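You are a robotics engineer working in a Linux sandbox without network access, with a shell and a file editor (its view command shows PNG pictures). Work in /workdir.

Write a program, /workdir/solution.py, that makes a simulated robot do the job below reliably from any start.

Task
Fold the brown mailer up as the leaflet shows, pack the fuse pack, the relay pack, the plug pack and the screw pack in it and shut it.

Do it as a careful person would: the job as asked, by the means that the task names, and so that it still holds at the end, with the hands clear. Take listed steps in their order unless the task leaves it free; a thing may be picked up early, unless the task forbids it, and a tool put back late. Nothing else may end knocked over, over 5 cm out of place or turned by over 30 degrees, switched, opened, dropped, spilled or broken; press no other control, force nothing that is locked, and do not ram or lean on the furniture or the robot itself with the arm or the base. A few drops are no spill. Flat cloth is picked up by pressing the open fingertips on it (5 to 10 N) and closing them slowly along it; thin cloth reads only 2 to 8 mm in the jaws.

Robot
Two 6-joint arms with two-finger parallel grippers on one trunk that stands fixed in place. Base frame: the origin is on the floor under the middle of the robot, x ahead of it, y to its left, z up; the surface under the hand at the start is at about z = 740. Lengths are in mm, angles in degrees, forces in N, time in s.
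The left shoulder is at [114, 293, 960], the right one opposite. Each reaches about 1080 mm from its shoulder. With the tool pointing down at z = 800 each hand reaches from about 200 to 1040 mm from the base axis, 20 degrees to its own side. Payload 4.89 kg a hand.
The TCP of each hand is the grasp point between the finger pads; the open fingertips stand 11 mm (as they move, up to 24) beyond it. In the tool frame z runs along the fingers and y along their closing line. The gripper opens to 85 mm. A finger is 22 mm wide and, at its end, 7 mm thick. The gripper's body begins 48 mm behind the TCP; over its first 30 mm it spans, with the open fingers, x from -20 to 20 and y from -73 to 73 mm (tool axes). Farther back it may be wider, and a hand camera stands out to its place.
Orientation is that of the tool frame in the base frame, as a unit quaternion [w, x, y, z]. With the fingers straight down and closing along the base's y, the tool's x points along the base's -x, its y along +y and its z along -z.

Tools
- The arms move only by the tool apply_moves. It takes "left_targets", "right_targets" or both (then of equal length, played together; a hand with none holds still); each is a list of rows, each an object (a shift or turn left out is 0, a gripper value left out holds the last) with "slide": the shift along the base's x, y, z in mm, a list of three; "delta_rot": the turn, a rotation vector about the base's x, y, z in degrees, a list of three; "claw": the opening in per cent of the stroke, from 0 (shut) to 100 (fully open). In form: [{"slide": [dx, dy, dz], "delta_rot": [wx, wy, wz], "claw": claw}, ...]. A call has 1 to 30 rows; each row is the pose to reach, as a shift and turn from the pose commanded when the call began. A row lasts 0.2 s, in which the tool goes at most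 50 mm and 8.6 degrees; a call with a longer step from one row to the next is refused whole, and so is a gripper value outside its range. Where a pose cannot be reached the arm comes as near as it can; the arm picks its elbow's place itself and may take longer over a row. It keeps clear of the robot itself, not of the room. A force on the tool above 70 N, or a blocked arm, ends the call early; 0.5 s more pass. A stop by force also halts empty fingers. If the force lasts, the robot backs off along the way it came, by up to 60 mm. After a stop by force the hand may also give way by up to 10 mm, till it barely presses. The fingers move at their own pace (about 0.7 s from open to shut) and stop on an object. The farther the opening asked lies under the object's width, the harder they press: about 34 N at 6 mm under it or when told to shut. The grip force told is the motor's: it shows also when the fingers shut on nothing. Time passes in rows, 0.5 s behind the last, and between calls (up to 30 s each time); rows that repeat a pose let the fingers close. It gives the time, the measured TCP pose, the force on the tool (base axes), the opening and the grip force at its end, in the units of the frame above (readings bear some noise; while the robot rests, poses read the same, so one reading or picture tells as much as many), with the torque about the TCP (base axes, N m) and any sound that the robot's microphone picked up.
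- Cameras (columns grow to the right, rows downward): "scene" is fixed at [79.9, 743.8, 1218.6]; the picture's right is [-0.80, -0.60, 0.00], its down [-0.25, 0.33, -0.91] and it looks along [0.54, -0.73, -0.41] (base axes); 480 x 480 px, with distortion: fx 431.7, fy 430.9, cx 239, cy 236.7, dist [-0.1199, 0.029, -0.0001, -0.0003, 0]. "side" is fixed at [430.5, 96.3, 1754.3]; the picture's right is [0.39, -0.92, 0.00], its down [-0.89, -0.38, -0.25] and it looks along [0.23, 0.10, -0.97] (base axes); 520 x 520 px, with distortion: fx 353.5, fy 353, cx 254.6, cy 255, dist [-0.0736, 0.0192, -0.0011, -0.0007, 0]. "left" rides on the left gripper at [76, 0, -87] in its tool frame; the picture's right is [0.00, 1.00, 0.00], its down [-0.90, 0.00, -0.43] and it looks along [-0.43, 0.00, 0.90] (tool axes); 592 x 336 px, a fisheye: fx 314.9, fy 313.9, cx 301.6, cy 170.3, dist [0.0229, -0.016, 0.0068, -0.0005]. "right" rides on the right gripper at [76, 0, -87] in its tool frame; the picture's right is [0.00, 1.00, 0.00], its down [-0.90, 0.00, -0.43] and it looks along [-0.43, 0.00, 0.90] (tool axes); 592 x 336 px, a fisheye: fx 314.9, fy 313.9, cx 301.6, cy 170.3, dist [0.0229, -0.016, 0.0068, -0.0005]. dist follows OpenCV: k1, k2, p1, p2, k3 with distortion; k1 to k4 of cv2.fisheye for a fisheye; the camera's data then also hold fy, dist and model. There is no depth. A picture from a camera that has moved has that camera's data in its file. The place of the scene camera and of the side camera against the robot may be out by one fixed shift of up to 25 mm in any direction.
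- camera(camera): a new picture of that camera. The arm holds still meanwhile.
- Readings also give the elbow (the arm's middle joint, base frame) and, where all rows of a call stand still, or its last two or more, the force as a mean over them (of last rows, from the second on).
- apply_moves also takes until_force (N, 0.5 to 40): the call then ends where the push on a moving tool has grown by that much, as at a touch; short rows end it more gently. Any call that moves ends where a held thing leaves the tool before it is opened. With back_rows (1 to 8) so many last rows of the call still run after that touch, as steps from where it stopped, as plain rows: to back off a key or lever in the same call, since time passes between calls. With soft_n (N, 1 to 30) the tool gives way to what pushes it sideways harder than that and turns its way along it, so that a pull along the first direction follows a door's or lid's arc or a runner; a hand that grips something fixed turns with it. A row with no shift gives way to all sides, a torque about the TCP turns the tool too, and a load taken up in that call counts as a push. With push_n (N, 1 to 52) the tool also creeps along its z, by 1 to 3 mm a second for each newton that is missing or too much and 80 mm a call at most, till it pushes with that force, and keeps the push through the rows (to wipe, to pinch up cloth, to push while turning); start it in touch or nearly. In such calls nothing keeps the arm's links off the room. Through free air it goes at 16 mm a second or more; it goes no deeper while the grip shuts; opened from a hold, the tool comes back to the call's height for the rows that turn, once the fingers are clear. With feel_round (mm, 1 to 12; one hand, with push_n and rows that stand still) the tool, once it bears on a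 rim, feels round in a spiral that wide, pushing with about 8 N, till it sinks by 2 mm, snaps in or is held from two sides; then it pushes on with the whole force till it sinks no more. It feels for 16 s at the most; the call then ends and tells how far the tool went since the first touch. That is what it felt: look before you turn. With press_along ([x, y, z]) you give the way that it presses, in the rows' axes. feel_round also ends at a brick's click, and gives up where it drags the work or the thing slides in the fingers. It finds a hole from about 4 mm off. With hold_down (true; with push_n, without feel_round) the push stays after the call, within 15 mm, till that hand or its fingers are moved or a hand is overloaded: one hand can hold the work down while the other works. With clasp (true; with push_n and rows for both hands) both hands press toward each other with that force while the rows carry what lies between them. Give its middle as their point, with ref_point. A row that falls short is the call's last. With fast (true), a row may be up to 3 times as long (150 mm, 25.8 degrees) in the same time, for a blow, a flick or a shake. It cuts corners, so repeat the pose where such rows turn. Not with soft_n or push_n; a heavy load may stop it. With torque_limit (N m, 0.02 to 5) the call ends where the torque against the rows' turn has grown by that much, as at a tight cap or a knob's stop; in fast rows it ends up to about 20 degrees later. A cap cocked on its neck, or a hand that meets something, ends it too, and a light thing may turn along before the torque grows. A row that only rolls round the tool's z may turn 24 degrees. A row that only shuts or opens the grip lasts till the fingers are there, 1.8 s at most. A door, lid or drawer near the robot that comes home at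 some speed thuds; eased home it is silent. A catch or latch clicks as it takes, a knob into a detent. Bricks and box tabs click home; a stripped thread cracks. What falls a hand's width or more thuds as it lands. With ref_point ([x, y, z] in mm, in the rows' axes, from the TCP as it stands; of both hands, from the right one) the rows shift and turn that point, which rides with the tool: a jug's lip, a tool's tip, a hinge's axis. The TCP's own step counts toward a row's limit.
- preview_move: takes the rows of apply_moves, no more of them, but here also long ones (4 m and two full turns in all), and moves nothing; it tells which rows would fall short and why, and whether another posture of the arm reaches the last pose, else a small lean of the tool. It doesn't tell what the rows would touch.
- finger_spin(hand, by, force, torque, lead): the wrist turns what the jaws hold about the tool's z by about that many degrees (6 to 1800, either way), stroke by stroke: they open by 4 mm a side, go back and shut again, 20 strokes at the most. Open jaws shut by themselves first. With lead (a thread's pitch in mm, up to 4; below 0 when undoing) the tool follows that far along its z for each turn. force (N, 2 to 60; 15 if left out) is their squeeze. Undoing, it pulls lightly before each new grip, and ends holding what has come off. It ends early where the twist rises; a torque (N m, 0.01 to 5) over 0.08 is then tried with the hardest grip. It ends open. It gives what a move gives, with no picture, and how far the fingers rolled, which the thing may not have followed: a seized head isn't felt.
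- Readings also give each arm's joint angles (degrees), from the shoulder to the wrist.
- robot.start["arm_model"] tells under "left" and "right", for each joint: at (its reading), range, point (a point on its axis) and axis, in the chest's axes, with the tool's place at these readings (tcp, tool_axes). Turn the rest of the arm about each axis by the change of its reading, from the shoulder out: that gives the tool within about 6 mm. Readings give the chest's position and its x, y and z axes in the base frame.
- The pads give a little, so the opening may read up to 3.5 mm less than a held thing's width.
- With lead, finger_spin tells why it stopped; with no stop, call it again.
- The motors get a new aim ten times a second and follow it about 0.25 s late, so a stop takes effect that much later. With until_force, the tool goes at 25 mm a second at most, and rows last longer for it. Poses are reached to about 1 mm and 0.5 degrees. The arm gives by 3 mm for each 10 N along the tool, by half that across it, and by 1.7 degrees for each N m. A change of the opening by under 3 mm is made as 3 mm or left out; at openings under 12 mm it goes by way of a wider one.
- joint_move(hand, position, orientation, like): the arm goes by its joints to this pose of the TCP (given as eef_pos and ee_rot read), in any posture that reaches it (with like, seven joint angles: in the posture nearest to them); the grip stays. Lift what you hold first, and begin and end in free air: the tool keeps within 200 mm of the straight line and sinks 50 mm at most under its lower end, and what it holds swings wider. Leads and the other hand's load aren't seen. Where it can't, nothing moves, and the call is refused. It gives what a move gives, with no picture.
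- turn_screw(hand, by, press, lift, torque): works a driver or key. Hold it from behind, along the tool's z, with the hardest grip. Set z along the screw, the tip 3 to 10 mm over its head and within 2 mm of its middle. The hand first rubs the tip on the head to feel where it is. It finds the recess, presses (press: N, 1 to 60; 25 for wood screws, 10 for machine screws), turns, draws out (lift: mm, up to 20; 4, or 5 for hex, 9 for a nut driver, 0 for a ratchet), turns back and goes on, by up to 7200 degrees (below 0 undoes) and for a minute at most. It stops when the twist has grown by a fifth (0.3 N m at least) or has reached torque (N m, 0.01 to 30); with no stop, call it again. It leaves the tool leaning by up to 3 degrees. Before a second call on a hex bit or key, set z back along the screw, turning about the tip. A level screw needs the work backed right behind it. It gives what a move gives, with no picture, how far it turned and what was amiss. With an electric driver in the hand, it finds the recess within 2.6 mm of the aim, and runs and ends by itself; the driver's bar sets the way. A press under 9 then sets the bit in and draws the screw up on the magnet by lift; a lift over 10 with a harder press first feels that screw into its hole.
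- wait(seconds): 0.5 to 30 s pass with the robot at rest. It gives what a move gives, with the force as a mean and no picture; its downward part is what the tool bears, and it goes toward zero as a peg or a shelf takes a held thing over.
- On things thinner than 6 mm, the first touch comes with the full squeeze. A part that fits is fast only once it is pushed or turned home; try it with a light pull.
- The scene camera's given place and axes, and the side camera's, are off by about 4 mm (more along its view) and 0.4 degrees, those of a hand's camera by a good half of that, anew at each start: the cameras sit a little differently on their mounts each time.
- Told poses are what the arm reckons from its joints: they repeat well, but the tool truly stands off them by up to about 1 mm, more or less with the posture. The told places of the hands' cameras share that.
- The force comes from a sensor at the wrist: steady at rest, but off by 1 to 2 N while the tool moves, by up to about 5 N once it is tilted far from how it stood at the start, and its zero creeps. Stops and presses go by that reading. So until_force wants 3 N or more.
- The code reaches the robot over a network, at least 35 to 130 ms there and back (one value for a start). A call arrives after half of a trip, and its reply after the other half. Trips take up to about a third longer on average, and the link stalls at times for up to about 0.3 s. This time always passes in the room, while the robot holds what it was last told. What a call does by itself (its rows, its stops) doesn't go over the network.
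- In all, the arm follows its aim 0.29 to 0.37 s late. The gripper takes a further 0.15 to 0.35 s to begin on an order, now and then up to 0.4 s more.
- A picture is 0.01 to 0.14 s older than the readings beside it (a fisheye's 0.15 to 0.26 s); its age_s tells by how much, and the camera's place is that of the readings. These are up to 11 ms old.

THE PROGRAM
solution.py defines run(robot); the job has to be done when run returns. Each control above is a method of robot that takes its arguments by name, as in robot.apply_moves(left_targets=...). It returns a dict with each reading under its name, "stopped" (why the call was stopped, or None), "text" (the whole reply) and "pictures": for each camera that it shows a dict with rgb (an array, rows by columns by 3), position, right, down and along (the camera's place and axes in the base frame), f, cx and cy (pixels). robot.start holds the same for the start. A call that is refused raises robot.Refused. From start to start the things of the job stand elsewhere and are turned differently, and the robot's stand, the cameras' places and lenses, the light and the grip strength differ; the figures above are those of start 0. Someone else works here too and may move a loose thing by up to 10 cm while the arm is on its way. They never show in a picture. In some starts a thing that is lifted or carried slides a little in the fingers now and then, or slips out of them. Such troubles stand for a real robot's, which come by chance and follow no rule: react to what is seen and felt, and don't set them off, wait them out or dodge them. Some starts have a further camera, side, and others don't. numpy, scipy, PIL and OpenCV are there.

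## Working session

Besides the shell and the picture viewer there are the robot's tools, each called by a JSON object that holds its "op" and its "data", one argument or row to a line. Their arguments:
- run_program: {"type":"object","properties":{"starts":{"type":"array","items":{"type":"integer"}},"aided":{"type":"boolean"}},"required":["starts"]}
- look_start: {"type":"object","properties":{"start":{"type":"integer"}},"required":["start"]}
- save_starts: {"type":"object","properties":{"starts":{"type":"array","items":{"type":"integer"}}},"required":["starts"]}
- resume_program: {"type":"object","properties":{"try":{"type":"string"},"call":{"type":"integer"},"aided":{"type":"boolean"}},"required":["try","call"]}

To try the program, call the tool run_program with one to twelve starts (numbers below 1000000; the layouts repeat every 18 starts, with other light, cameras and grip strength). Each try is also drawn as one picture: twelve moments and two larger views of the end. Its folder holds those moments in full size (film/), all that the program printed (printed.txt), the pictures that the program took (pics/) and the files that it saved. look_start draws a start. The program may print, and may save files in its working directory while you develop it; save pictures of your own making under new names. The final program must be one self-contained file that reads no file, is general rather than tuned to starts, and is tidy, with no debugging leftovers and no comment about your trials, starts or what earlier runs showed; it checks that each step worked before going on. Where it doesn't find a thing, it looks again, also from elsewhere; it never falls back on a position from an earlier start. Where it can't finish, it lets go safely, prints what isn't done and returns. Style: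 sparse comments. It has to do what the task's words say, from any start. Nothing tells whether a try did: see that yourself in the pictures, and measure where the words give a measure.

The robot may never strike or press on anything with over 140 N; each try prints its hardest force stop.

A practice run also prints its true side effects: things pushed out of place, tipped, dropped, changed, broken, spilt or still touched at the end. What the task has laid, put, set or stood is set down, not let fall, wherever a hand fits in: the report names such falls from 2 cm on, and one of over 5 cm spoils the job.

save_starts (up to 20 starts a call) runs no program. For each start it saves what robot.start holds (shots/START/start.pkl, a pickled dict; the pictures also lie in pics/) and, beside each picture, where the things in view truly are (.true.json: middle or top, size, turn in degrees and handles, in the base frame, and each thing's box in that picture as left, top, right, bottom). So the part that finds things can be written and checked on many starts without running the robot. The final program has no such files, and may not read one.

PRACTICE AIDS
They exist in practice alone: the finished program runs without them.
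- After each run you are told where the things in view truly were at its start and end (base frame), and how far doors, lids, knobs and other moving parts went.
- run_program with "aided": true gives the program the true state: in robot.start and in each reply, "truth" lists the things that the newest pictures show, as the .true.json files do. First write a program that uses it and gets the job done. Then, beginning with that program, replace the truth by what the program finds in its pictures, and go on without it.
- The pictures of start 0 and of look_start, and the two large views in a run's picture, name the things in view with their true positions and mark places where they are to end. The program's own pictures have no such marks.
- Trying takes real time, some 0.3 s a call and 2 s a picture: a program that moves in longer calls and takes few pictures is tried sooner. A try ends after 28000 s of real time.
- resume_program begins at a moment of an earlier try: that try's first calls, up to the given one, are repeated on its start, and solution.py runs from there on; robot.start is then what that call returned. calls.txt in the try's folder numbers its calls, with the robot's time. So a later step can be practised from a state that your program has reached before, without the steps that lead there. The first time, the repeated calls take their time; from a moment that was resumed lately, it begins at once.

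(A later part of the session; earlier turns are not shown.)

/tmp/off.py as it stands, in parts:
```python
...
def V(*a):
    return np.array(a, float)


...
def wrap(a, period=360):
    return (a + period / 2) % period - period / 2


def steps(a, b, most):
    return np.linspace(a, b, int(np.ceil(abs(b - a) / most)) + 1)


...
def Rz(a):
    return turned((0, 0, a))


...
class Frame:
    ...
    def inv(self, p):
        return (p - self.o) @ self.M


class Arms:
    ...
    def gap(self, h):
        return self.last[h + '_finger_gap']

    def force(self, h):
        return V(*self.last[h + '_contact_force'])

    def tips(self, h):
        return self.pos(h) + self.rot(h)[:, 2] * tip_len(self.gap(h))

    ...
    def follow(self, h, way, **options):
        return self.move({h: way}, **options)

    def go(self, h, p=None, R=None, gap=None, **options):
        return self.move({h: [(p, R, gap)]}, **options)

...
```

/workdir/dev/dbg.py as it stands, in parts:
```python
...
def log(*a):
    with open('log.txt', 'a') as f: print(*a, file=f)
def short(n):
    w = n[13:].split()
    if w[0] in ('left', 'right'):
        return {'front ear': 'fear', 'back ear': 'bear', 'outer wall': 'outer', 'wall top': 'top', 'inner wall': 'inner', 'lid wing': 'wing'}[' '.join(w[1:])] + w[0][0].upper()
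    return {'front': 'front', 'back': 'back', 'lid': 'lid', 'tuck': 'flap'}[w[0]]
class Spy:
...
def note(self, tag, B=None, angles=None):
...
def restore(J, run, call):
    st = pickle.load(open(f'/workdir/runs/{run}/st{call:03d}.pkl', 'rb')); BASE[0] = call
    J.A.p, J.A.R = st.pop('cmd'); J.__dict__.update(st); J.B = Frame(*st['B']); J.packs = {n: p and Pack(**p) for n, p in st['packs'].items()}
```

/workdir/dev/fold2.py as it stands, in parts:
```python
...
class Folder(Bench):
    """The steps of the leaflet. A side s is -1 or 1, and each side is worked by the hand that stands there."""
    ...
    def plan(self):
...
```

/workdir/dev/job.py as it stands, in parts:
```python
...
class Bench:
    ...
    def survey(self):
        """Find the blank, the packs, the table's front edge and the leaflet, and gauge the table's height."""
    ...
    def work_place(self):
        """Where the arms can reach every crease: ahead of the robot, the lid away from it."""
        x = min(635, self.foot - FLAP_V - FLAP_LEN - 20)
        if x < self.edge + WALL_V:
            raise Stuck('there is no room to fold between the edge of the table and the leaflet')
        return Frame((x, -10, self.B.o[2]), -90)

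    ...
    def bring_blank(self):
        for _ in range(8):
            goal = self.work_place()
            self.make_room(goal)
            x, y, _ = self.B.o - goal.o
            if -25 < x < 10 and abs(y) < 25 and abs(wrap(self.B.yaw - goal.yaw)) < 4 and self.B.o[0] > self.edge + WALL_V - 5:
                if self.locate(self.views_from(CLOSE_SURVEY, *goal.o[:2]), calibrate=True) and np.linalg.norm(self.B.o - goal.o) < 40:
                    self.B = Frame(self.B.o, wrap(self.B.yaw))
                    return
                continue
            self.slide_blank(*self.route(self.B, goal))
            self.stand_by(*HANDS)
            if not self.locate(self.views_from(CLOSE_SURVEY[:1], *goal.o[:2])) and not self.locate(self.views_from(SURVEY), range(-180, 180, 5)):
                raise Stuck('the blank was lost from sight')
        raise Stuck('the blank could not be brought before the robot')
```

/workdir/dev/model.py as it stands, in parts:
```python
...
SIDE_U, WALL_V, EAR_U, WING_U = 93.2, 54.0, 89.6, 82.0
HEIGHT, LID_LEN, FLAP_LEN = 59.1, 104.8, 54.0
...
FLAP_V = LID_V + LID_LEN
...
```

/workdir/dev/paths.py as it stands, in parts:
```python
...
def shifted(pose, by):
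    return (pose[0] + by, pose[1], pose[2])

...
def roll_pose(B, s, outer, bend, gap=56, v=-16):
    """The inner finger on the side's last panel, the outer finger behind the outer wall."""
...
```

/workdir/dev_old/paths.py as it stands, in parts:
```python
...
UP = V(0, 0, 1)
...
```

```bash
cd /workdir; python3 - <<'E'
j=open('dev/job.py').read()
j=j.replace('''        x = min(635, self.foot - FLAP_V - FLAP_LEN - 20)
        if x < self.edge + WALL_V:
''','''        x = min(np.clip(self.edge + WALL_V + 10, 615, 635), self.foot - FLAP_V - FLAP_LEN - 20)
        if x < self.edge + 40:
''').replace("return Frame((x, -10, self.B.o[2]), -90)","return Frame((x, -5, self.B.o[2]), -90)")
j=j.replace('''            if -25 < x < 10 and abs(y) < 25 and abs(wrap(self.B.yaw - goal.yaw)) < 4 and self.B.o[0] > self.edge + WALL_V - 5:
''','''            if abs(x) < 9 and abs(y) < 15 and abs(wrap(self.B.yaw - goal.yaw)) < 3:
''')
open('dev/job.py','w').write(j)
E
cat > dev/e7.py <<'E'
def run(robot):
    J = Folder(Spy(robot)); first = 0
    try:
        J.survey(); J.bring_blank(); J.note('end')
        for k, f in list(enumerate(J.plan()))[first:]: J.note(f'--- step {k}'); f()
    except Stuck as e:
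        log('STUCK', repr(e))
E
dev/mk.sh dev/model.py dev/paths.py dev/see.py dev/job.py dev/fold2.py dev/dbg.py dev/e7.py
```

```text
(no output)
```

{"op": "run_program", "data": {
  "starts": [3],
  "aided": true
}}

```text
start 3: the program ran to its end; ended at 361 s after 164 calls; force stops 0; side effects: sk box is still touched; picture: runs/042_start3/film.png
truly, at the start (base frame, mm): brown mailer middle [625.0, -15.0, 741.0], turned -94.0 degrees; fuse pack middle [843.0, 255.0, 748.0], turned -179.0 degrees; brown mailer inside top [629.0, -15.0, 743.0], turned -94.0 degrees; relay pack middle [616.0, 426.0, 748.0], turned -138.0 degrees; plug pack middle [555.0, -277.0, 748.0], turned 125.0 degrees; screw pack middle [650.0, -330.0, 748.0], turned -116.0 degrees; brown mailer right inner wall middle [613.0, -203.0, 741.0], turned to 0.0 degrees (shut 90.0, open 0.0); brown mailer right wall top middle [615.0, -170.0, 741.0], turned to 0.0 degrees (shut 90.0, open 0.0); brown mailer right back ear middle [700.0, -133.0, 741.0], turned to 0.0 degrees (shut 90.0, open 0.0); brown mailer right outer wall middle [617.0, -138.0, 741.0], turned to -0.0 degrees (shut 90.0, open 0.0); brown mailer left inner wall middle [637.0, 173.0, 741.0], turned to 0.0 degrees (shut 90.0, open 0.0); brown mailer right lid wing middle [784.0, -129.0, 741.0], turned to 0.0 degrees (shut 90.0, open 0.0); brown mailer left wall top middle [635.0, 141.0, 741.0], turned to 0.0 degrees (shut 90.0, open 0.0); brown mailer right front ear middle [536.0, -123.0, 741.0], turned to -0.0 degrees (shut 90.0, open 0.0); brown mailer left outer wall middle [633.0, 108.0, 741.0], turned to -0.0 degrees (shut 90.0, open 0.0); brown mailer left front ear middle [550.0, 104.0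, 741.0], turned to -0.0 degrees (shut 90.0, open 0.0)
truly, at the end (base frame, mm): brown mailer middle [623.0, -9.0, 741.0], turned -85.0 degrees; fuse pack middle [843.0, 255.0, 748.0], turned -179.0 degrees; brown mailer inside top [627.0, -9.0, 743.0], turned -85.0 degrees; relay pack middle [616.0, 426.0, 748.0], turned -138.0 degrees; plug pack middle [548.0, -371.0, 748.0], turned 180.0 degrees; screw pack middle [650.0, -330.0, 748.0], turned -116.0 degrees; brown mailer front wall middle [567.0, -14.0, 771.0], turned to 86.4 degrees (shut 90.0, open 0.0); brown mailer right front ear middle [599.0, -104.0, 771.0], turned to 84.0 degrees (shut 90.0, open 0.0); brown mailer back wall middle [677.0, -5.0, 771.0], turned to 88.8 degrees (shut 90.0, open 0.0); brown mailer right back ear middle [662.0, -99.0, 770.0], turned to 83.2 degrees (shut 90.0, open 0.0); brown mailer right outer wall middle [633.0, -132.0, 742.0], turned to 0.1 degrees (shut 90.0, open 0.0); brown mailer lid middle [678.0, -4.0, 853.0], turned to 0.7 degrees (shut 90.0, open 0.0); brown mailer right wall top middle [636.0, -164.0, 742.0], turned to 0.0 degrees (shut 90.0, open 0.0); brown mailer right lid wing middle [687.0, -108.0, 853.0], turned to 0.2 degrees (shut 90.0, open 0.0); brown mailer left front ear middle [583.0, 80.0, 771.0], turned to 83.7 degrees (shut 90.0, open 0.0); brown mailer left back ear middle [646.0, 85.0, 770.0], turned to 85.5 degrees (shut 90.0, open 0.0)
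truly, parts that move: brown mailer right inner wall turns from 90 (shut) to 0 (open) degrees: 0 at the start, 0 to 0.1 on the way, 0.1 at the end; brown mailer right wall top turns from 90 (shut) to 0 (open) degrees: 0 at the start, 0 to 0.1 on the way, 0 at the end; brown mailer right back ear turns from 90 (shut) to 0 (open) degrees: 0 at the start, -76.2 to 142.7 on the way, 83.2 at the end; brown mailer right outer wall turns from 90 (shut) to 0 (open) degrees: -0 at the start, -0 to 0.1 on the way, 0.1 at the end; brown mailer left inner wall turns from 90 (shut) to 0 (open) degrees: 0 at the start, 0 to 111.5 on the way, 56.4 at the end; brown mailer right lid wing turns from 90 (shut) to 0 (open) degrees: 0 at the start, 0 to 0.3 on the way, 0.2 at the end; brown mailer left wall top turns from 90 (shut) to 0 (open) degrees: 0 at the start, -0.8 to 99.3 on the way, 56.8 at the end; brown mailer right front ear turns from 90 (shut) to 0 (open) degrees: -0 at the start, -70.7 to 144 on the way, 84 at the end
```

```bash
cd /workdir; dev/L | grep -v -e ' at 120' -e grasped -e parked | cut -c1-190
```

```text
== /workdir/runs/042_start3
[12 13s] fit search=True share 0.99 spread 0.3  err [-1.3  0.   0.3] 0.2
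[12 13s] limits 480 932  | l [-211   56  303] F[0 1 0] g85 | r [174  82 303] F[0 0 0] g85
[14 21s] table 739.7  | r [ 0 60  3] F[0 0 1] g0
[22 31s] plug at 34  h17 m0.5 err [ 0.5 -0.8  0.2] 0
[33 48s] fit search=False share 0.85 spread 0.3  err [-1.   0.1 -1. ] 0.2
[36 53s] caging [-1.  -1.6]  | l [-138  125    0] F[0 0 0] g0 | r [138 125   0] F[-1  0  1] g0
[37 56s] slid  | box [ 2.  -0.1  1.3] -2 t0 | l [-121  122    0] F[ 1 -1  3] g0 | r [124 122   0] F[ 2 -1  3] g0
[44 64s] fit search=False share 0.99 spread 0.3  err [-1.   0.7 -0. ] 0.2
[56 77s] fit search=False share 0.99 spread 0.2  err [-1.1  0.6 -0. ] 0.2
[56 77s] end  | l [-145   38  202] F[ 1  0 -1] g85 | r [142  32 202] F[0 0 0] g85
[56 77s] --- step 0 
[61 87s] edge 0.5 2.2 6.4  | l [ 0 94  6] F[ 0 -4 23] g0 | r [  -1 -125    0] F[ 0 -7  1] g40
[62 90s] scooped  back=4 | box [1.1 0.4 5.3] -0 t4 | r [   0 -124    6] F[ 2 -5  1] g40
[64 100s] up  back=108 front=6 | box [ 0.6 72.5 53.3] -0 t109 | r [  1  95 151] F[ 0 -2  0] g40
[71 114s] rocked  back=52 front=1 | box [2.2 2.4 2.3] 3 t0 | l [-179    1    6] F[ 2 -4 39] g63 | r [  50 -134   90] F[ 0 -1  0] g30
[74 119s] fit search=False share 0.98 spread 0.6  err [-0.4 -0.3 -1. ] -0.2 back=52/52
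[74 119s] --- step 1  | r [133  -8 165] F[0 0 0] g30
[75 125s] entry  | r [63 95 24] F[2 0 2] g0
[78 142s] overbent  back=162 bearL=-76 bearR=-76 | r [30 24 15] F[ 3  0 17] g0
[79 146s] eased  bearL=-42 bearR=-39 | r [172  75  73] F[1 0 1] g0
[80 151s] squared  | r [181  21  55] F[0 0 0] g0
[83 155s] fit search=False share 0.92 spread 0.7  err [-0.8 -0.4 -1. ] -0.2 back=90/162 bearL=-42/-42 bearR=-40/-39
[83 155s] --- step 2  | r [135   1 165] F[0 0 0] g30
[89 169s] edge 0.3 2.2 2.6  back=89 | l [-76  27   7] F[ 3 -6 41] g0 | r [ -45 -125    0] F[ 0 -3  0] g40
[90 172s] scooped  front=6 | r [ -43 -124    3] F[ 0 -5  0] g40
[91 176s] up  front=93 | box [1.  2.4 1.3] 0 t0 | r [-34 -62  51] F[-2 -4  1] g0
   STOP 92 stopped in row 5 (right hand): the held thing left the tool; the commanded pose is now the measured one
[94 190s] overbent  fearL=-71 fearR=-71 front=159 | box [1.  3.4 1.3] 1 t0 | r [-34 -17  18] F[-1  0 10] g0
[95 195s] front done  fearL=-40 front=87 | box [1.  3.4 1.3] 1 t0 | r [ 20 -33  87] F[0 0 0] g0
[98 199s] fit search=False share 0.90 spread 0.7  err [-1.   0.2 -0. ] -1.1 front=87/87 fearL=-40/-40 fearR=-39/-71
[98 199s] --- step 3  | box [ 1.  -0.2  1.3] 1 t0 | r [135  -4 165] F[0 0 0] g30
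[100 207s] ear 90  fearR=88 | box [ 0.  -0.1  1.3] 1 t0 | l [-76  26   6] F[ 4 -2 40] g0 | r [ 96 -25  11] F[1 0 1] g0
[102 215s] overbent  fearR=144 front=90 | box [ 0.  -0.1  1.3] 1 t0 | r [ 74 -27  11] F[1 1 1] g0
[103 218s] ear done  fearR=84 | box [ 0.  -0.1  1.3] 1 t0 | r [171 -30  75] F[0 0 0] g0
[104 223s] ear 90  bearR=87 | r [96 24 17] F[1 0 0] g0
[106 231s] overbent  bearR=143 | box [ 0.  -0.1  1.3] 1 t0 | r [72 27 16] F[1 0 1] g0
[107 234s] ear done  | box [ 0.  -0.1  1.3] 1 t0 | r [178  24  72] F[0 0 0] g0
[110 238s] fit search=False share 0.94 spread 0.8  err [-1.3  0.8 -0. ] -1.0 bearR=83/143 fearR=83/84
[110 238s] --- step 4  | r [137  -1 165] F[0 0 0] g30
[114 246s] held  bearR=83 | l [-179  -19  100] F[ 2 -1  0] g0 | r [26 -2  6] F[ 0 -5 25] g0
[117 250s] fit search=False share 0.91 spread 1.2  err [-1.4  0.4 -0. ] -0.5
[117 250s] --- step 5  | l [-134    3  165] F[1 0 0] g30
[119 258s] ear 90  fearL=88 | l [-95 -23  11] F[ 1 -2 -1] g0
[121 266s] overbent  fearL=140 | l [-72 -25  11] F[1 1 0] g0
[122 269s] ear done  fearL=82 | l [-171  -29   74] F[ 2 -1 -1] g0
[123 274s] ear 90  back=92 bearL=87 | l [-95  26  16] F[ 1  0 -1] g0
[125 282s] overbent  back=90 bearL=145 | l [-71  29  16] F[ 2 -2 -1] g0
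[126 285s] ear done  back=87 | l [-178   25   72] F[ 2 -1 -1] g0
[129 289s] fit search=False share 0.91 spread 1.1  err [-0.7  0.3 -0. ] -0.5 bearL=83/145 fearL=83/82
[129 289s] --- step 6  | l [-135    1  165] F[0 0 0] g30
[130 295s] squared  back=90 | l [-171   80   69] F[ 1 -1 -1] g0
[131 299s] squared  front=92 | l [-175  -78   70] F[ 2 -1 -2] g0
[131 299s] --- step 7 
[135 308s] edge 0.8 2.2 7.7  | l [-232    1    0] F[-8  1  0] g46 | r [25 -1  6] F[ 0 -3 25] g0
[136 311s] scooped  innerL=2 outerL=3 topL=3 | l [-231    1    7] F[-2 -1  0] g46
[137 318s] side  front=88 innerL=8 outerL=71 topL=9 | l [-130    1  116] F[0 0 1] g46
[138 320s] eased  innerL=1 | l [-232    1  137] F[0 0 0] g46
[141 322s] fit search=False share 0.92 spread 0.9  err [-0.3 -0.7 -0. ] -0.5 bearL=83/145 outerL=36/71
[141 322s] --- step 8  | l [-136    0  164] F[0 0 0] g30
[142 326s] entry  outerL=36 topL=1 | l [-186  -16   43] F[ 2 -2 -2] g0
[144 331s] opened  bearL=90 fearL=90 innerL=12 outerL=90 topL=38 | l [-86 -16  80] F[0 0 2] g56
[150 342s] bent  innerL=112 topL=69 | l [-90 -16  31] F[-2  1 -7] g9
   STOP 151 stopped in row 2 (left hand): the held thing left the tool; the commanded pose is now the measured one
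[154 347s] dragged  innerL=107 | l [-88 -15  26] F[-3 -2 21] g12
[157 354s] seated  innerL=58 topL=98 | l [-89 -17  61] F[ 2 -5 23] g0
[161 358s] fit search=False share 0.39 spread 1.7  err [ 0.6 -1.4 -0. ] -0.1 outerL=89/52 topL=90/57 innerL=90/56
[161 358s] fit search=True share 0.44 spread 1.8  err [-19.1   2.4  -0. ] 0.5 outerL=92/52 topL=90/57 innerL=90/56
[164 361s] fit search=False share 0.37 spread 2.0  err [-4.7 -0.9 -0. ] -0.4 outerL=93/52 topL=90/57 innerL=90/56
[164 361s] fit search=True share 0.35 spread 1.8  err [-19.2   0.7  -0. ] 0.7 outerL=91/52 topL=90/57 innerL=90/56
STUCK Stuck('the mailer does not look as it should')
```

```bash
cd /workdir; ls runs/042_start3 | tr '\n' ' '; cat > dev/e8.py <<'E'
def run(robot):
    J = Folder(Spy(robot)); A = J.A; restore(J, '042_start3', 144); B = J.B; s = -1; h = 'left'
    def say(t):
        T = {short(n): t['now'] for n, t in A.robot.T.items() if 'now' in t}; m = A.robot.T['brown mailer']
        log(t, *[f'{n}={T.get(n, 0):.1f}' for n in ('outerL', 'topL', 'innerL', 'fearL', 'bearL', 'front', 'back')], B.inv(V(*m['centre'])), m['tilt'], B.inv(A.tips(h)), B.M.T @ A.force(h), A.gap(h), A.last[h + '_gripper_force'], A.heard)
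    pose = lambda *k: roll_pose(B, s, *k)
    A.robot.camera(camera='side')
    for a, b in ((52, 130), (130, 150), (150, 162), (162, 168), (168, 174), (174, 180)):
        A.follow(h, [pose(90, k) for k in steps(a, b, 10 if b < 160 else 3)[1:]], hold=1); say(f'{b} {pose(90, b)[2]:.1f}')
    A.robot.camera(camera='left'); A.robot.camera(camera='side')
    for z in (3, 6, 9, 12, 15, 18):
        A.follow(h, [shifted(pose(90, 180), -UP * z)], step=3, hold=1); say(f'drag {z}')
    for g in (14, 17, 20):
        A.go(h, gap=g); say(f'gap {g}')
E
dev/mk.sh dev/model.py dev/paths.py dev/see.py dev/job.py dev/fold2.py dev/dbg.py dev/e8.py
```

```text
calls.txt film film.png log.txt pics printed.txt solution.py st012.pkl st014.pkl st019.pkl st022.pkl st025.pkl st029.pkl st033.pkl st036.pkl st037.pkl st044.pkl st056.pkl st061.pkl st062.pkl st064.pkl st071.pkl st074.pkl st075.pkl st078.pkl st079.pkl st080.pkl st083.pkl st089.pkl st090.pkl st091.pkl st094.pkl st095.pkl st098.pkl st100.pkl st102.pkl st103.pkl st104.pkl st106.pkl st107.pkl st110.pkl st114.pkl st117.pkl st119.pkl st121.pkl st122.pkl st123.pkl st125.pkl st126.pkl st129.pkl st130.pkl st131.pkl st135.pkl st136.pkl st137.pkl st138.pkl st141.pkl st142.pkl st144.pkl st150.pkl st154.pkl st157.pkl st161.pkl st164.pkl 
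```

{"op": "resume_program", "data": {
  "try": "042_start3",
  "call": 144,
  "aided": true
}}

```text
start 3: the program ran to its end; ended at 356 s after 18 calls; force stops 0; side effects: sk box is still touched; picture: runs/043_start3/film.png
truly, at the start (base frame, mm): brown mailer middle [625.0, -15.0, 741.0], turned -94.0 degrees; fuse pack middle [843.0, 255.0, 748.0], turned -179.0 degrees; brown mailer inside top [629.0, -15.0, 743.0], turned -94.0 degrees; relay pack middle [616.0, 426.0, 748.0], turned -138.0 degrees; plug pack middle [555.0, -277.0, 748.0], turned 125.0 degrees; screw pack middle [650.0, -330.0, 748.0], turned -116.0 degrees; brown mailer right inner wall middle [613.0, -203.0, 741.0], turned to 0.0 degrees (shut 90.0, open 0.0); brown mailer right wall top middle [615.0, -170.0, 741.0], turned to 0.0 degrees (shut 90.0, open 0.0); brown mailer right back ear middle [700.0, -133.0, 741.0], turned to 0.0 degrees (shut 90.0, open 0.0); brown mailer right outer wall middle [617.0, -138.0, 741.0], turned to -0.0 degrees (shut 90.0, open 0.0); brown mailer left inner wall middle [637.0, 173.0, 741.0], turned to 0.0 degrees (shut 90.0, open 0.0); brown mailer right lid wing middle [784.0, -129.0, 741.0], turned to 0.0 degrees (shut 90.0, open 0.0); brown mailer left wall top middle [635.0, 141.0, 741.0], turned to 0.0 degrees (shut 90.0, open 0.0); brown mailer right front ear middle [536.0, -123.0, 741.0], turned to -0.0 degrees (shut 90.0, open 0.0); brown mailer left outer wall middle [633.0, 108.0, 741.0], turned to -0.0 degrees (shut 90.0, open 0.0); brown mailer left front ear middle [550.0, 104.0, 741.0], turned to -0.0 degrees (shut 90.0, open 0.0)
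truly, at the end (base frame, mm): brown mailer middle [623.0, -9.0, 741.0], turned -85.0 degrees; fuse pack middle [843.0, 255.0, 748.0], turned -179.0 degrees; brown mailer inside top [627.0, -9.0, 743.0], turned -85.0 degrees; relay pack middle [616.0, 426.0, 748.0], turned -138.0 degrees; plug pack middle [548.0, -371.0, 748.0], turned 180.0 degrees; screw pack middle [650.0, -330.0, 748.0], turned -116.0 degrees; brown mailer left inner wall middle [616.0, 77.0, 773.0], turned to 98.1 degrees (shut 90.0, open 0.0); brown mailer left front ear middle [584.0, 78.0, 770.0], turned to 89.5 degrees (shut 90.0, open 0.0); brown mailer left outer wall middle [615.0, 84.0, 771.0], turned to 89.6 degrees (shut 90.0, open 0.0); brown mailer left wall top middle [615.0, 81.0, 801.0], turned to 81.1 degrees (shut 90.0, open 0.0); brown mailer front wall middle [568.0, -14.0, 771.0], turned to 88.2 degrees (shut 90.0, open 0.0); brown mailer right front ear middle [599.0, -104.0, 770.0], turned to 84.0 degrees (shut 90.0, open 0.0); brown mailer back wall middle [677.0, -5.0, 771.0], turned to 88.7 degrees (shut 90.0, open 0.0); brown mailer right back ear middle [662.0, -99.0, 770.0], turned to 83.2 degrees (shut 90.0, open 0.0); brown mailer right outer wall middle [633.0, -132.0, 742.0], turned to 0.1 degrees (shut 90.0, open 0.0); brown mailer left lid wing middle [670.0, 99.0, 853.0], turned to 0.2 degrees (shut 90.0, open 0.0)
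truly, parts that move: brown mailer right inner wall turns from 90 (shut) to 0 (open) degrees: 0 at the start, 0 to 0.1 on the way, 0.1 at the end; brown mailer right wall top turns from 90 (shut) to 0 (open) degrees: 0 at the start, 0 to 0.1 on the way, 0.1 at the end; brown mailer right back ear turns from 90 (shut) to 0 (open) degrees: 0 at the start, -76.2 to 142.7 on the way, 83.2 at the end; brown mailer right outer wall turns from 90 (shut) to 0 (open) degrees: -0 at the start, -0 to 0.1 on the way, 0.1 at the end; brown mailer left inner wall turns from 90 (shut) to 0 (open) degrees: 0 at the start, 0 to 106.7 on the way, 98.1 at the end; brown mailer right lid wing turns from 90 (shut) to 0 (open) degrees: 0 at the start, 0 to 0.3 on the way, 0.2 at the end; brown mailer left wall top turns from 90 (shut) to 0 (open) degrees: 0 at the start, -0.8 to 99.2 on the way, 81.1 at the end; brown mailer right front ear turns from 90 (shut) to 0 (open) degrees: -0 at the start, -70.7 to 144 on the way, 84 at the end
```

```bash
cd /workdir; dev/L | cut -c1-220
```

```text
== /workdir/runs/043_start3
130 40.9 outerL=90.4 topL=99.2 innerL=26.6 fearL=90.0 bearL=90.0 front=86.4 back=88.8 [0.3 0.7 1.3] 0 [-74.4 -15.7  36.3] [1.1 0.5 2.7] 41.2 0.5 
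150 37.4 outerL=90.3 topL=98.9 innerL=48.6 fearL=89.8 bearL=89.8 front=86.4 back=88.8 [0.3 0.7 1.3] 0 [-82.3 -15.9  30.2] [ 1.9 -0.3  1.2] 37.2 0.6 
162 31.3 outerL=90.4 topL=98.9 innerL=59.5 fearL=89.9 bearL=89.9 front=86.4 back=88.8 [0.3 0.7 1.3] 0 [-87.  -15.8  28.5] [2.8 2.9 1.3] 32.5 3.4 
168 22.4 outerL=90.2 topL=80.7 innerL=85.3 fearL=89.7 bearL=89.7 front=86.4 back=88.7 [0.3 0.7 1.3] 0 [-88.6 -15.9  29.2] [1.3 1.9 1.8] 24.1 5.7 
174 14.7 outerL=90.4 topL=68.7 innerL=106.7 fearL=91.0 bearL=91.4 front=86.4 back=88.7 [0.3 0.7 1.3] 0 [-89.8 -15.7  30.2] [-3.6  2.   0.3] 14.0 2.1 
180 8.3 outerL=90.4 topL=73.4 innerL=106.7 fearL=89.9 bearL=89.9 front=86.4 back=88.7 [0.3 0.7 1.3] 0 [-89.5 -16.3  30.9] [-2.5  2.3 -5.3] 9.5 4.2 
drag 3 outerL=89.9 topL=74.1 innerL=106.1 fearL=89.5 bearL=89.5 front=86.4 back=88.7 [0.3 0.7 1.3] 0 [-89.8 -16.3  30.9] [-1.6 -1.2  0.9] 9.5 3.7 
drag 6 outerL=90.4 topL=79.8 innerL=100.5 fearL=90.0 bearL=90.0 front=87.3 back=88.7 [0.3 0.7 1.3] 0 [-89.4 -16.3  30.2] [-3.2 -0.7  5.7] 9.5 4.4 heard: click, click
drag 9 outerL=90.3 topL=80.1 innerL=100.2 fearL=89.8 bearL=89.8 front=87.9 back=88.7 [0.3 0.7 1.3] 0 [-89.5 -15.7  27.3] [-2.  -0.1  6.2] 9.5 4.8 heard: click, click
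drag 12 outerL=90.3 topL=80.2 innerL=100.2 fearL=89.8 bearL=89.8 front=88.0 back=88.7 [0.3 0.7 1.3] 0 [-89.6 -15.2  25. ] [-1.9 -0.2  6.6] 9.5 4.5 heard: click, click
drag 15 outerL=90.3 topL=80.7 innerL=99.7 fearL=89.8 bearL=89.8 front=88.1 back=88.7 [0.3 0.7 1.3] 0 [-89.5 -15.4  21.7] [-3.2  0.6  6.1] 9.5 4.7 heard: click, click
drag 18 outerL=90.3 topL=81.0 innerL=99.4 fearL=89.8 bearL=89.8 front=88.1 back=88.7 [0.3 0.7 1.3] 0 [-89.7 -15.1  18.1] [-1.1 -0.1  6. ] 9.5 4.2 heard: click, click
gap 14 outerL=89.6 topL=81.1 innerL=98.2 fearL=89.5 bearL=89.5 front=88.1 back=88.7 [0.3 0.7 1.3] 0 [-89.9 -15.5  18.3] [0.6 0.6 0. ] 14.0 0.1 heard: click, click
gap 17 outerL=89.6 topL=81.1 innerL=98.2 fearL=89.5 bearL=89.5 front=88.1 back=88.7 [0.3 0.7 1.3] 0 [-90.2 -15.   17.7] [0.7 0.4 0.2] 17.1 0.1 heard: click, click
gap 20 outerL=89.6 topL=81.1 innerL=98.1 fearL=89.5 bearL=89.5 front=88.2 back=88.7 [0.3 0.7 1.3] 0 [-90.1 -15.1  18. ] [1.  0.7 0.3] 19.9 0.0 heard: click, click
```

```bash
cd /workdir; cat > dev/e8.py <<'E'
def run(robot):
    J = Folder(Spy(robot)); A = J.A; restore(J, '042_start3', 150); B = J.B; s = -1; h = 'left'
    def say(t):
        T = {short(n): t['now'] for n, t in A.robot.T.items() if 'now' in t}; m = A.robot.T['brown mailer']
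        log(t, *[f'{n}={T.get(n, 0):.1f}' for n in ('outerL', 'topL', 'innerL', 'fearL', 'bearL', 'front', 'back')], B.inv(V(*m['centre'])), m['tilt'], B.inv(A.tips(h)), B.M.T @ A.force(h), A.gap(h), A.last[h + '_gripper_force'], A.heard)
    pose = lambda *k: roll_pose(B, s, *k)
    say('start')
    for z in (3, 6, 9, 12, 15, 18):
        A.go(h, pose(90, 180)[0] - UP * z, step=3, hold=1); say(f'drag {z}')
    if 'click' not in A.heard:
        for d in (1.5, -1.5, 3, -3):
            A.go(h, pose(90, 180)[0] - UP * 18, Rz(d) @ pose(90, 180)[1], hold=1); say(f'yaw {d}')
        for d in (1.5, -1.5, 3, -3):
            A.go(h, pose(90, 180)[0] - UP * 18 + B.M @ V(0, d, 0), pose(90, 180)[1], hold=1); say(f'v {d}')
        for d in (2, -2, 4, -4):
            A.go(h, pose(90, 180)[0] - UP * 18 + B.M @ V(d, 0, 0), pose(90, 180)[1], hold=1); say(f'u {d}')
E
dev/mk.sh dev/model.py dev/paths.py dev/see.py dev/job.py dev/fold2.py dev/dbg.py dev/e8.py
```

```text
(no output)
```

{"op": "resume_program", "data": {
  "try": "042_start3",
  "call": 150,
  "aided": true
}}

```text
start 3: the program ran to its end; ended at 364 s after 19 calls; force stops 0; side effects: sk box is still touched; sk box left side is still touched; sk box left inner is still touched; picture: runs/044_start3/film.png
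truly, at the start (base frame, mm): brown mailer middle [625.0, -15.0, 741.0], turned -94.0 degrees; fuse pack middle [843.0, 255.0, 748.0], turned -179.0 degrees; brown mailer inside top [629.0, -15.0, 743.0], turned -94.0 degrees; relay pack middle [616.0, 426.0, 748.0], turned -138.0 degrees; plug pack middle [555.0, -277.0, 748.0], turned 125.0 degrees; screw pack middle [650.0, -330.0, 748.0], turned -116.0 degrees; brown mailer right inner wall middle [613.0, -203.0, 741.0], turned to 0.0 degrees (shut 90.0, open 0.0); brown mailer right wall top middle [615.0, -170.0, 741.0], turned to 0.0 degrees (shut 90.0, open 0.0); brown mailer right back ear middle [700.0, -133.0, 741.0], turned to 0.0 degrees (shut 90.0, open 0.0); brown mailer right outer wall middle [617.0, -138.0, 741.0], turned to -0.0 degrees (shut 90.0, open 0.0); brown mailer left inner wall middle [637.0, 173.0, 741.0], turned to 0.0 degrees (shut 90.0, open 0.0); brown mailer right lid wing middle [784.0, -129.0, 741.0], turned to 0.0 degrees (shut 90.0, open 0.0); brown mailer left wall top middle [635.0, 141.0, 741.0], turned to 0.0 degrees (shut 90.0, open 0.0); brown mailer right front ear middle [536.0, -123.0, 741.0], turned to -0.0 degrees (shut 90.0, open 0.0); brown mailer left outer wall middle [633.0, 108.0, 741.0], turned to -0.0 degrees (shut 90.0, open 0.0); brown mailer left front ear middle [550.0, 104.0, 741.0], turned to -0.0 degrees (shut 90.0, open 0.0)
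truly, at the end (base frame, mm): brown mailer middle [623.0, -9.0, 741.0], turned -85.0 degrees; fuse pack middle [843.0, 255.0, 748.0], turned -179.0 degrees; brown mailer inside top [627.0, -9.0, 743.0], turned -85.0 degrees; relay pack middle [616.0, 426.0, 748.0], turned -138.0 degrees; plug pack middle [548.0, -371.0, 748.0], turned 180.0 degrees; screw pack middle [650.0, -330.0, 748.0], turned -116.0 degrees; brown mailer left inner wall middle [615.0, 77.0, 773.0], turned to 100.3 degrees (shut 90.0, open 0.0); brown mailer left outer wall middle [615.0, 84.0, 771.0], turned to 89.7 degrees (shut 90.0, open 0.0); brown mailer left front ear middle [584.0, 78.0, 770.0], turned to 89.5 degrees (shut 90.0, open 0.0); brown mailer left wall top middle [615.0, 81.0, 801.0], turned to 80.1 degrees (shut 90.0, open 0.0); brown mailer front wall middle [568.0, -14.0, 771.0], turned to 88.1 degrees (shut 90.0, open 0.0); brown mailer right front ear middle [599.0, -104.0, 770.0], turned to 84.0 degrees (shut 90.0, open 0.0); brown mailer back wall middle [677.0, -5.0, 771.0], turned to 88.8 degrees (shut 90.0, open 0.0); brown mailer right back ear middle [662.0, -99.0, 770.0], turned to 83.2 degrees (shut 90.0, open 0.0); brown mailer right outer wall middle [633.0, -132.0, 742.0], turned to 0.1 degrees (shut 90.0, open 0.0); brown mailer left lid wing middle [669.0, 99.0, 853.0], turned to 0.2 degrees (shut 90.0, open 0.0)
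truly, parts that move: brown mailer right inner wall turns from 90 (shut) to 0 (open) degrees: 0 at the start, 0 to 0 on the way, 0 at the end; brown mailer right wall top turns from 90 (shut) to 0 (open) degrees: 0 at the start, 0 to 0 on the way, 0 at the end; brown mailer right back ear turns from 90 (shut) to 0 (open) degrees: 0 at the start, 0 to 83.2 on the way, 83.2 at the end; brown mailer right outer wall turns from 90 (shut) to 0 (open) degrees: -0 at the start, -0 to 0.1 on the way, 0.1 at the end; brown mailer left inner wall turns from 90 (shut) to 0 (open) degrees: 0 at the start, 0 to 111.5 on the way, 100.3 at the end; brown mailer right lid wing turns from 90 (shut) to 0 (open) degrees: 0 at the start, 0 to 0 on the way, 0 at the end; brown mailer left wall top turns from 90 (shut) to 0 (open) degrees: 0 at the start, 0 to 99.3 on the way, 80.1 at the end; brown mailer right front ear turns from 90 (shut) to 0 (open) degrees: -0 at the start, -0 to 84.1 on the way, 84 at the end
```

```bash
cd /workdir; dev/L | cut -c1-220
```

```text
== /workdir/runs/044_start3
start outerL=90.1 topL=68.6 innerL=111.5 fearL=89.6 bearL=0.0 front=86.4 back=88.7 [0.3 0.7 1.3] 0 [-89.7 -16.2  30.6] [-2.4  1.1 -6.6] 9.2 33.9 
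   STOP 1 stopped in row 2 (left hand): the held thing left the tool; the commanded pose is now the measured one
drag 3 outerL=89.7 topL=69.7 innerL=107.3 fearL=89.5 bearL=0.0 front=86.4 back=88.8 [0.3 0.7 1.3] 0 [-89.  -16.2  31.6] [ 0.3 -0.9  4. ] 11.2 11.6 
drag 6 outerL=89.7 topL=69.7 innerL=107.4 fearL=89.5 bearL=0.0 front=86.4 back=88.8 [0.3 0.7 1.3] 0 [-89.  -16.2  31.6] [-0.2 -3.  11.3] 11.2 11.6 
drag 9 outerL=89.8 topL=69.6 innerL=107.5 fearL=89.5 bearL=0.0 front=86.4 back=88.8 [0.3 0.7 1.3] 0 [-89.1 -15.6  31.2] [-1.1 -3.7 16.4] 11.2 11.8 
drag 12 outerL=90.0 topL=69.4 innerL=107.9 fearL=89.5 bearL=0.0 front=86.4 back=88.8 [0.3 0.7 1.3] 0 [-88.8 -15.3  29. ] [-2.4 -2.2 16.6] 10.9 12.8 
drag 15 outerL=90.0 topL=69.4 innerL=108.0 fearL=89.5 bearL=0.0 front=86.4 back=88.8 [0.3 0.7 1.3] 0 [-88.7 -15.   26.2] [-2.8 -1.5 17.3] 11.2 12.7 
drag 18 outerL=89.9 topL=69.3 innerL=109.2 fearL=89.5 bearL=0.0 front=86.4 back=88.8 [0.3 0.7 1.3] 0 [-89.3 -14.5  22.5] [-3.  -0.4 15.5] 10.4 11.2 
yaw 1.5 outerL=89.9 topL=69.3 innerL=109.5 fearL=89.5 bearL=0.0 front=86.4 back=88.8 [0.3 0.7 1.3] 0 [-89.2 -14.3  21.2] [-2.3  1.6 12.2] 10.4 9.7 
yaw -1.5 outerL=90.0 topL=69.1 innerL=109.7 fearL=89.6 bearL=0.0 front=86.4 back=88.8 [0.3 0.7 1.3] 0 [-89.3 -14.3  20.8] [-1.7  1.2 12.1] 10.9 10.6 
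yaw 3 outerL=90.2 topL=80.0 innerL=100.3 fearL=89.7 bearL=0.0 front=87.6 back=88.8 [0.3 0.7 1.3] 0 [-89.5 -15.   19.3] [-1.   1.2 10. ] 10.4 8.5 heard: click, click
yaw -3 outerL=90.1 topL=80.0 innerL=100.3 fearL=89.6 bearL=0.0 front=87.8 back=88.8 [0.3 0.7 1.3] 0 [-89.5 -15.3  19. ] [-0.7 -0.2  8.4] 10.4 9.2 heard: click, click
v 1.5 outerL=90.2 topL=80.0 innerL=100.3 fearL=89.7 bearL=0.0 front=87.9 back=88.8 [0.3 0.7 1.3] 0 [-89.4 -15.   18.6] [-2.8 -2.6  8.1] 9.5 6.7 heard: click, click
v -1.5 outerL=90.2 topL=80.0 innerL=100.3 fearL=89.7 bearL=0.0 front=87.9 back=88.8 [0.3 0.7 1.3] 0 [-89.4 -15.   18.5] [-2.1  4.4  6.6] 9.5 7.0 heard: click, click
v 3 outerL=90.2 topL=80.0 innerL=100.3 fearL=89.7 bearL=0.0 front=87.9 back=88.8 [0.3 0.7 1.3] 0 [-89.5 -14.9  18. ] [-1.9 -4.8  6.8] 9.5 7.2 heard: click, click
v -3 outerL=89.9 topL=80.0 innerL=100.3 fearL=89.5 bearL=0.0 front=87.9 back=88.8 [0.3 0.7 1.3] 0 [-89.8 -15.2  17.7] [-0.   7.4  3.9] 9.5 7.0 heard: click, click
u 2 outerL=90.4 topL=80.0 innerL=100.3 fearL=89.9 bearL=0.0 front=88.0 back=88.8 [0.3 0.7 1.3] 0 [-89.6 -15.2  17.6] [-5.7  0.6  6.2] 9.5 6.8 heard: click, click
u -2 outerL=89.7 topL=80.1 innerL=100.3 fearL=89.5 bearL=0.0 front=88.0 back=88.8 [0.3 0.7 1.3] 0 [-89.9 -15.3  17.6] [3.4 1.7 5.2] 9.5 6.5 heard: click, click
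u 4 outerL=90.4 topL=80.0 innerL=100.3 fearL=90.0 bearL=0.0 front=88.1 back=88.8 [0.3 0.7 1.3] 0 [-89.1 -15.3  17.5] [-11.2  -0.8   7.5] 9.2 7.0 heard: click, click
u -4 outerL=89.7 topL=80.1 innerL=100.3 fearL=89.5 bearL=0.0 front=88.1 back=88.8 [0.3 0.7 1.3] 0 [-89.9 -15.2  17.6] [8.6 1.2 5.6] 9.5 7.0 heard: click, click
```

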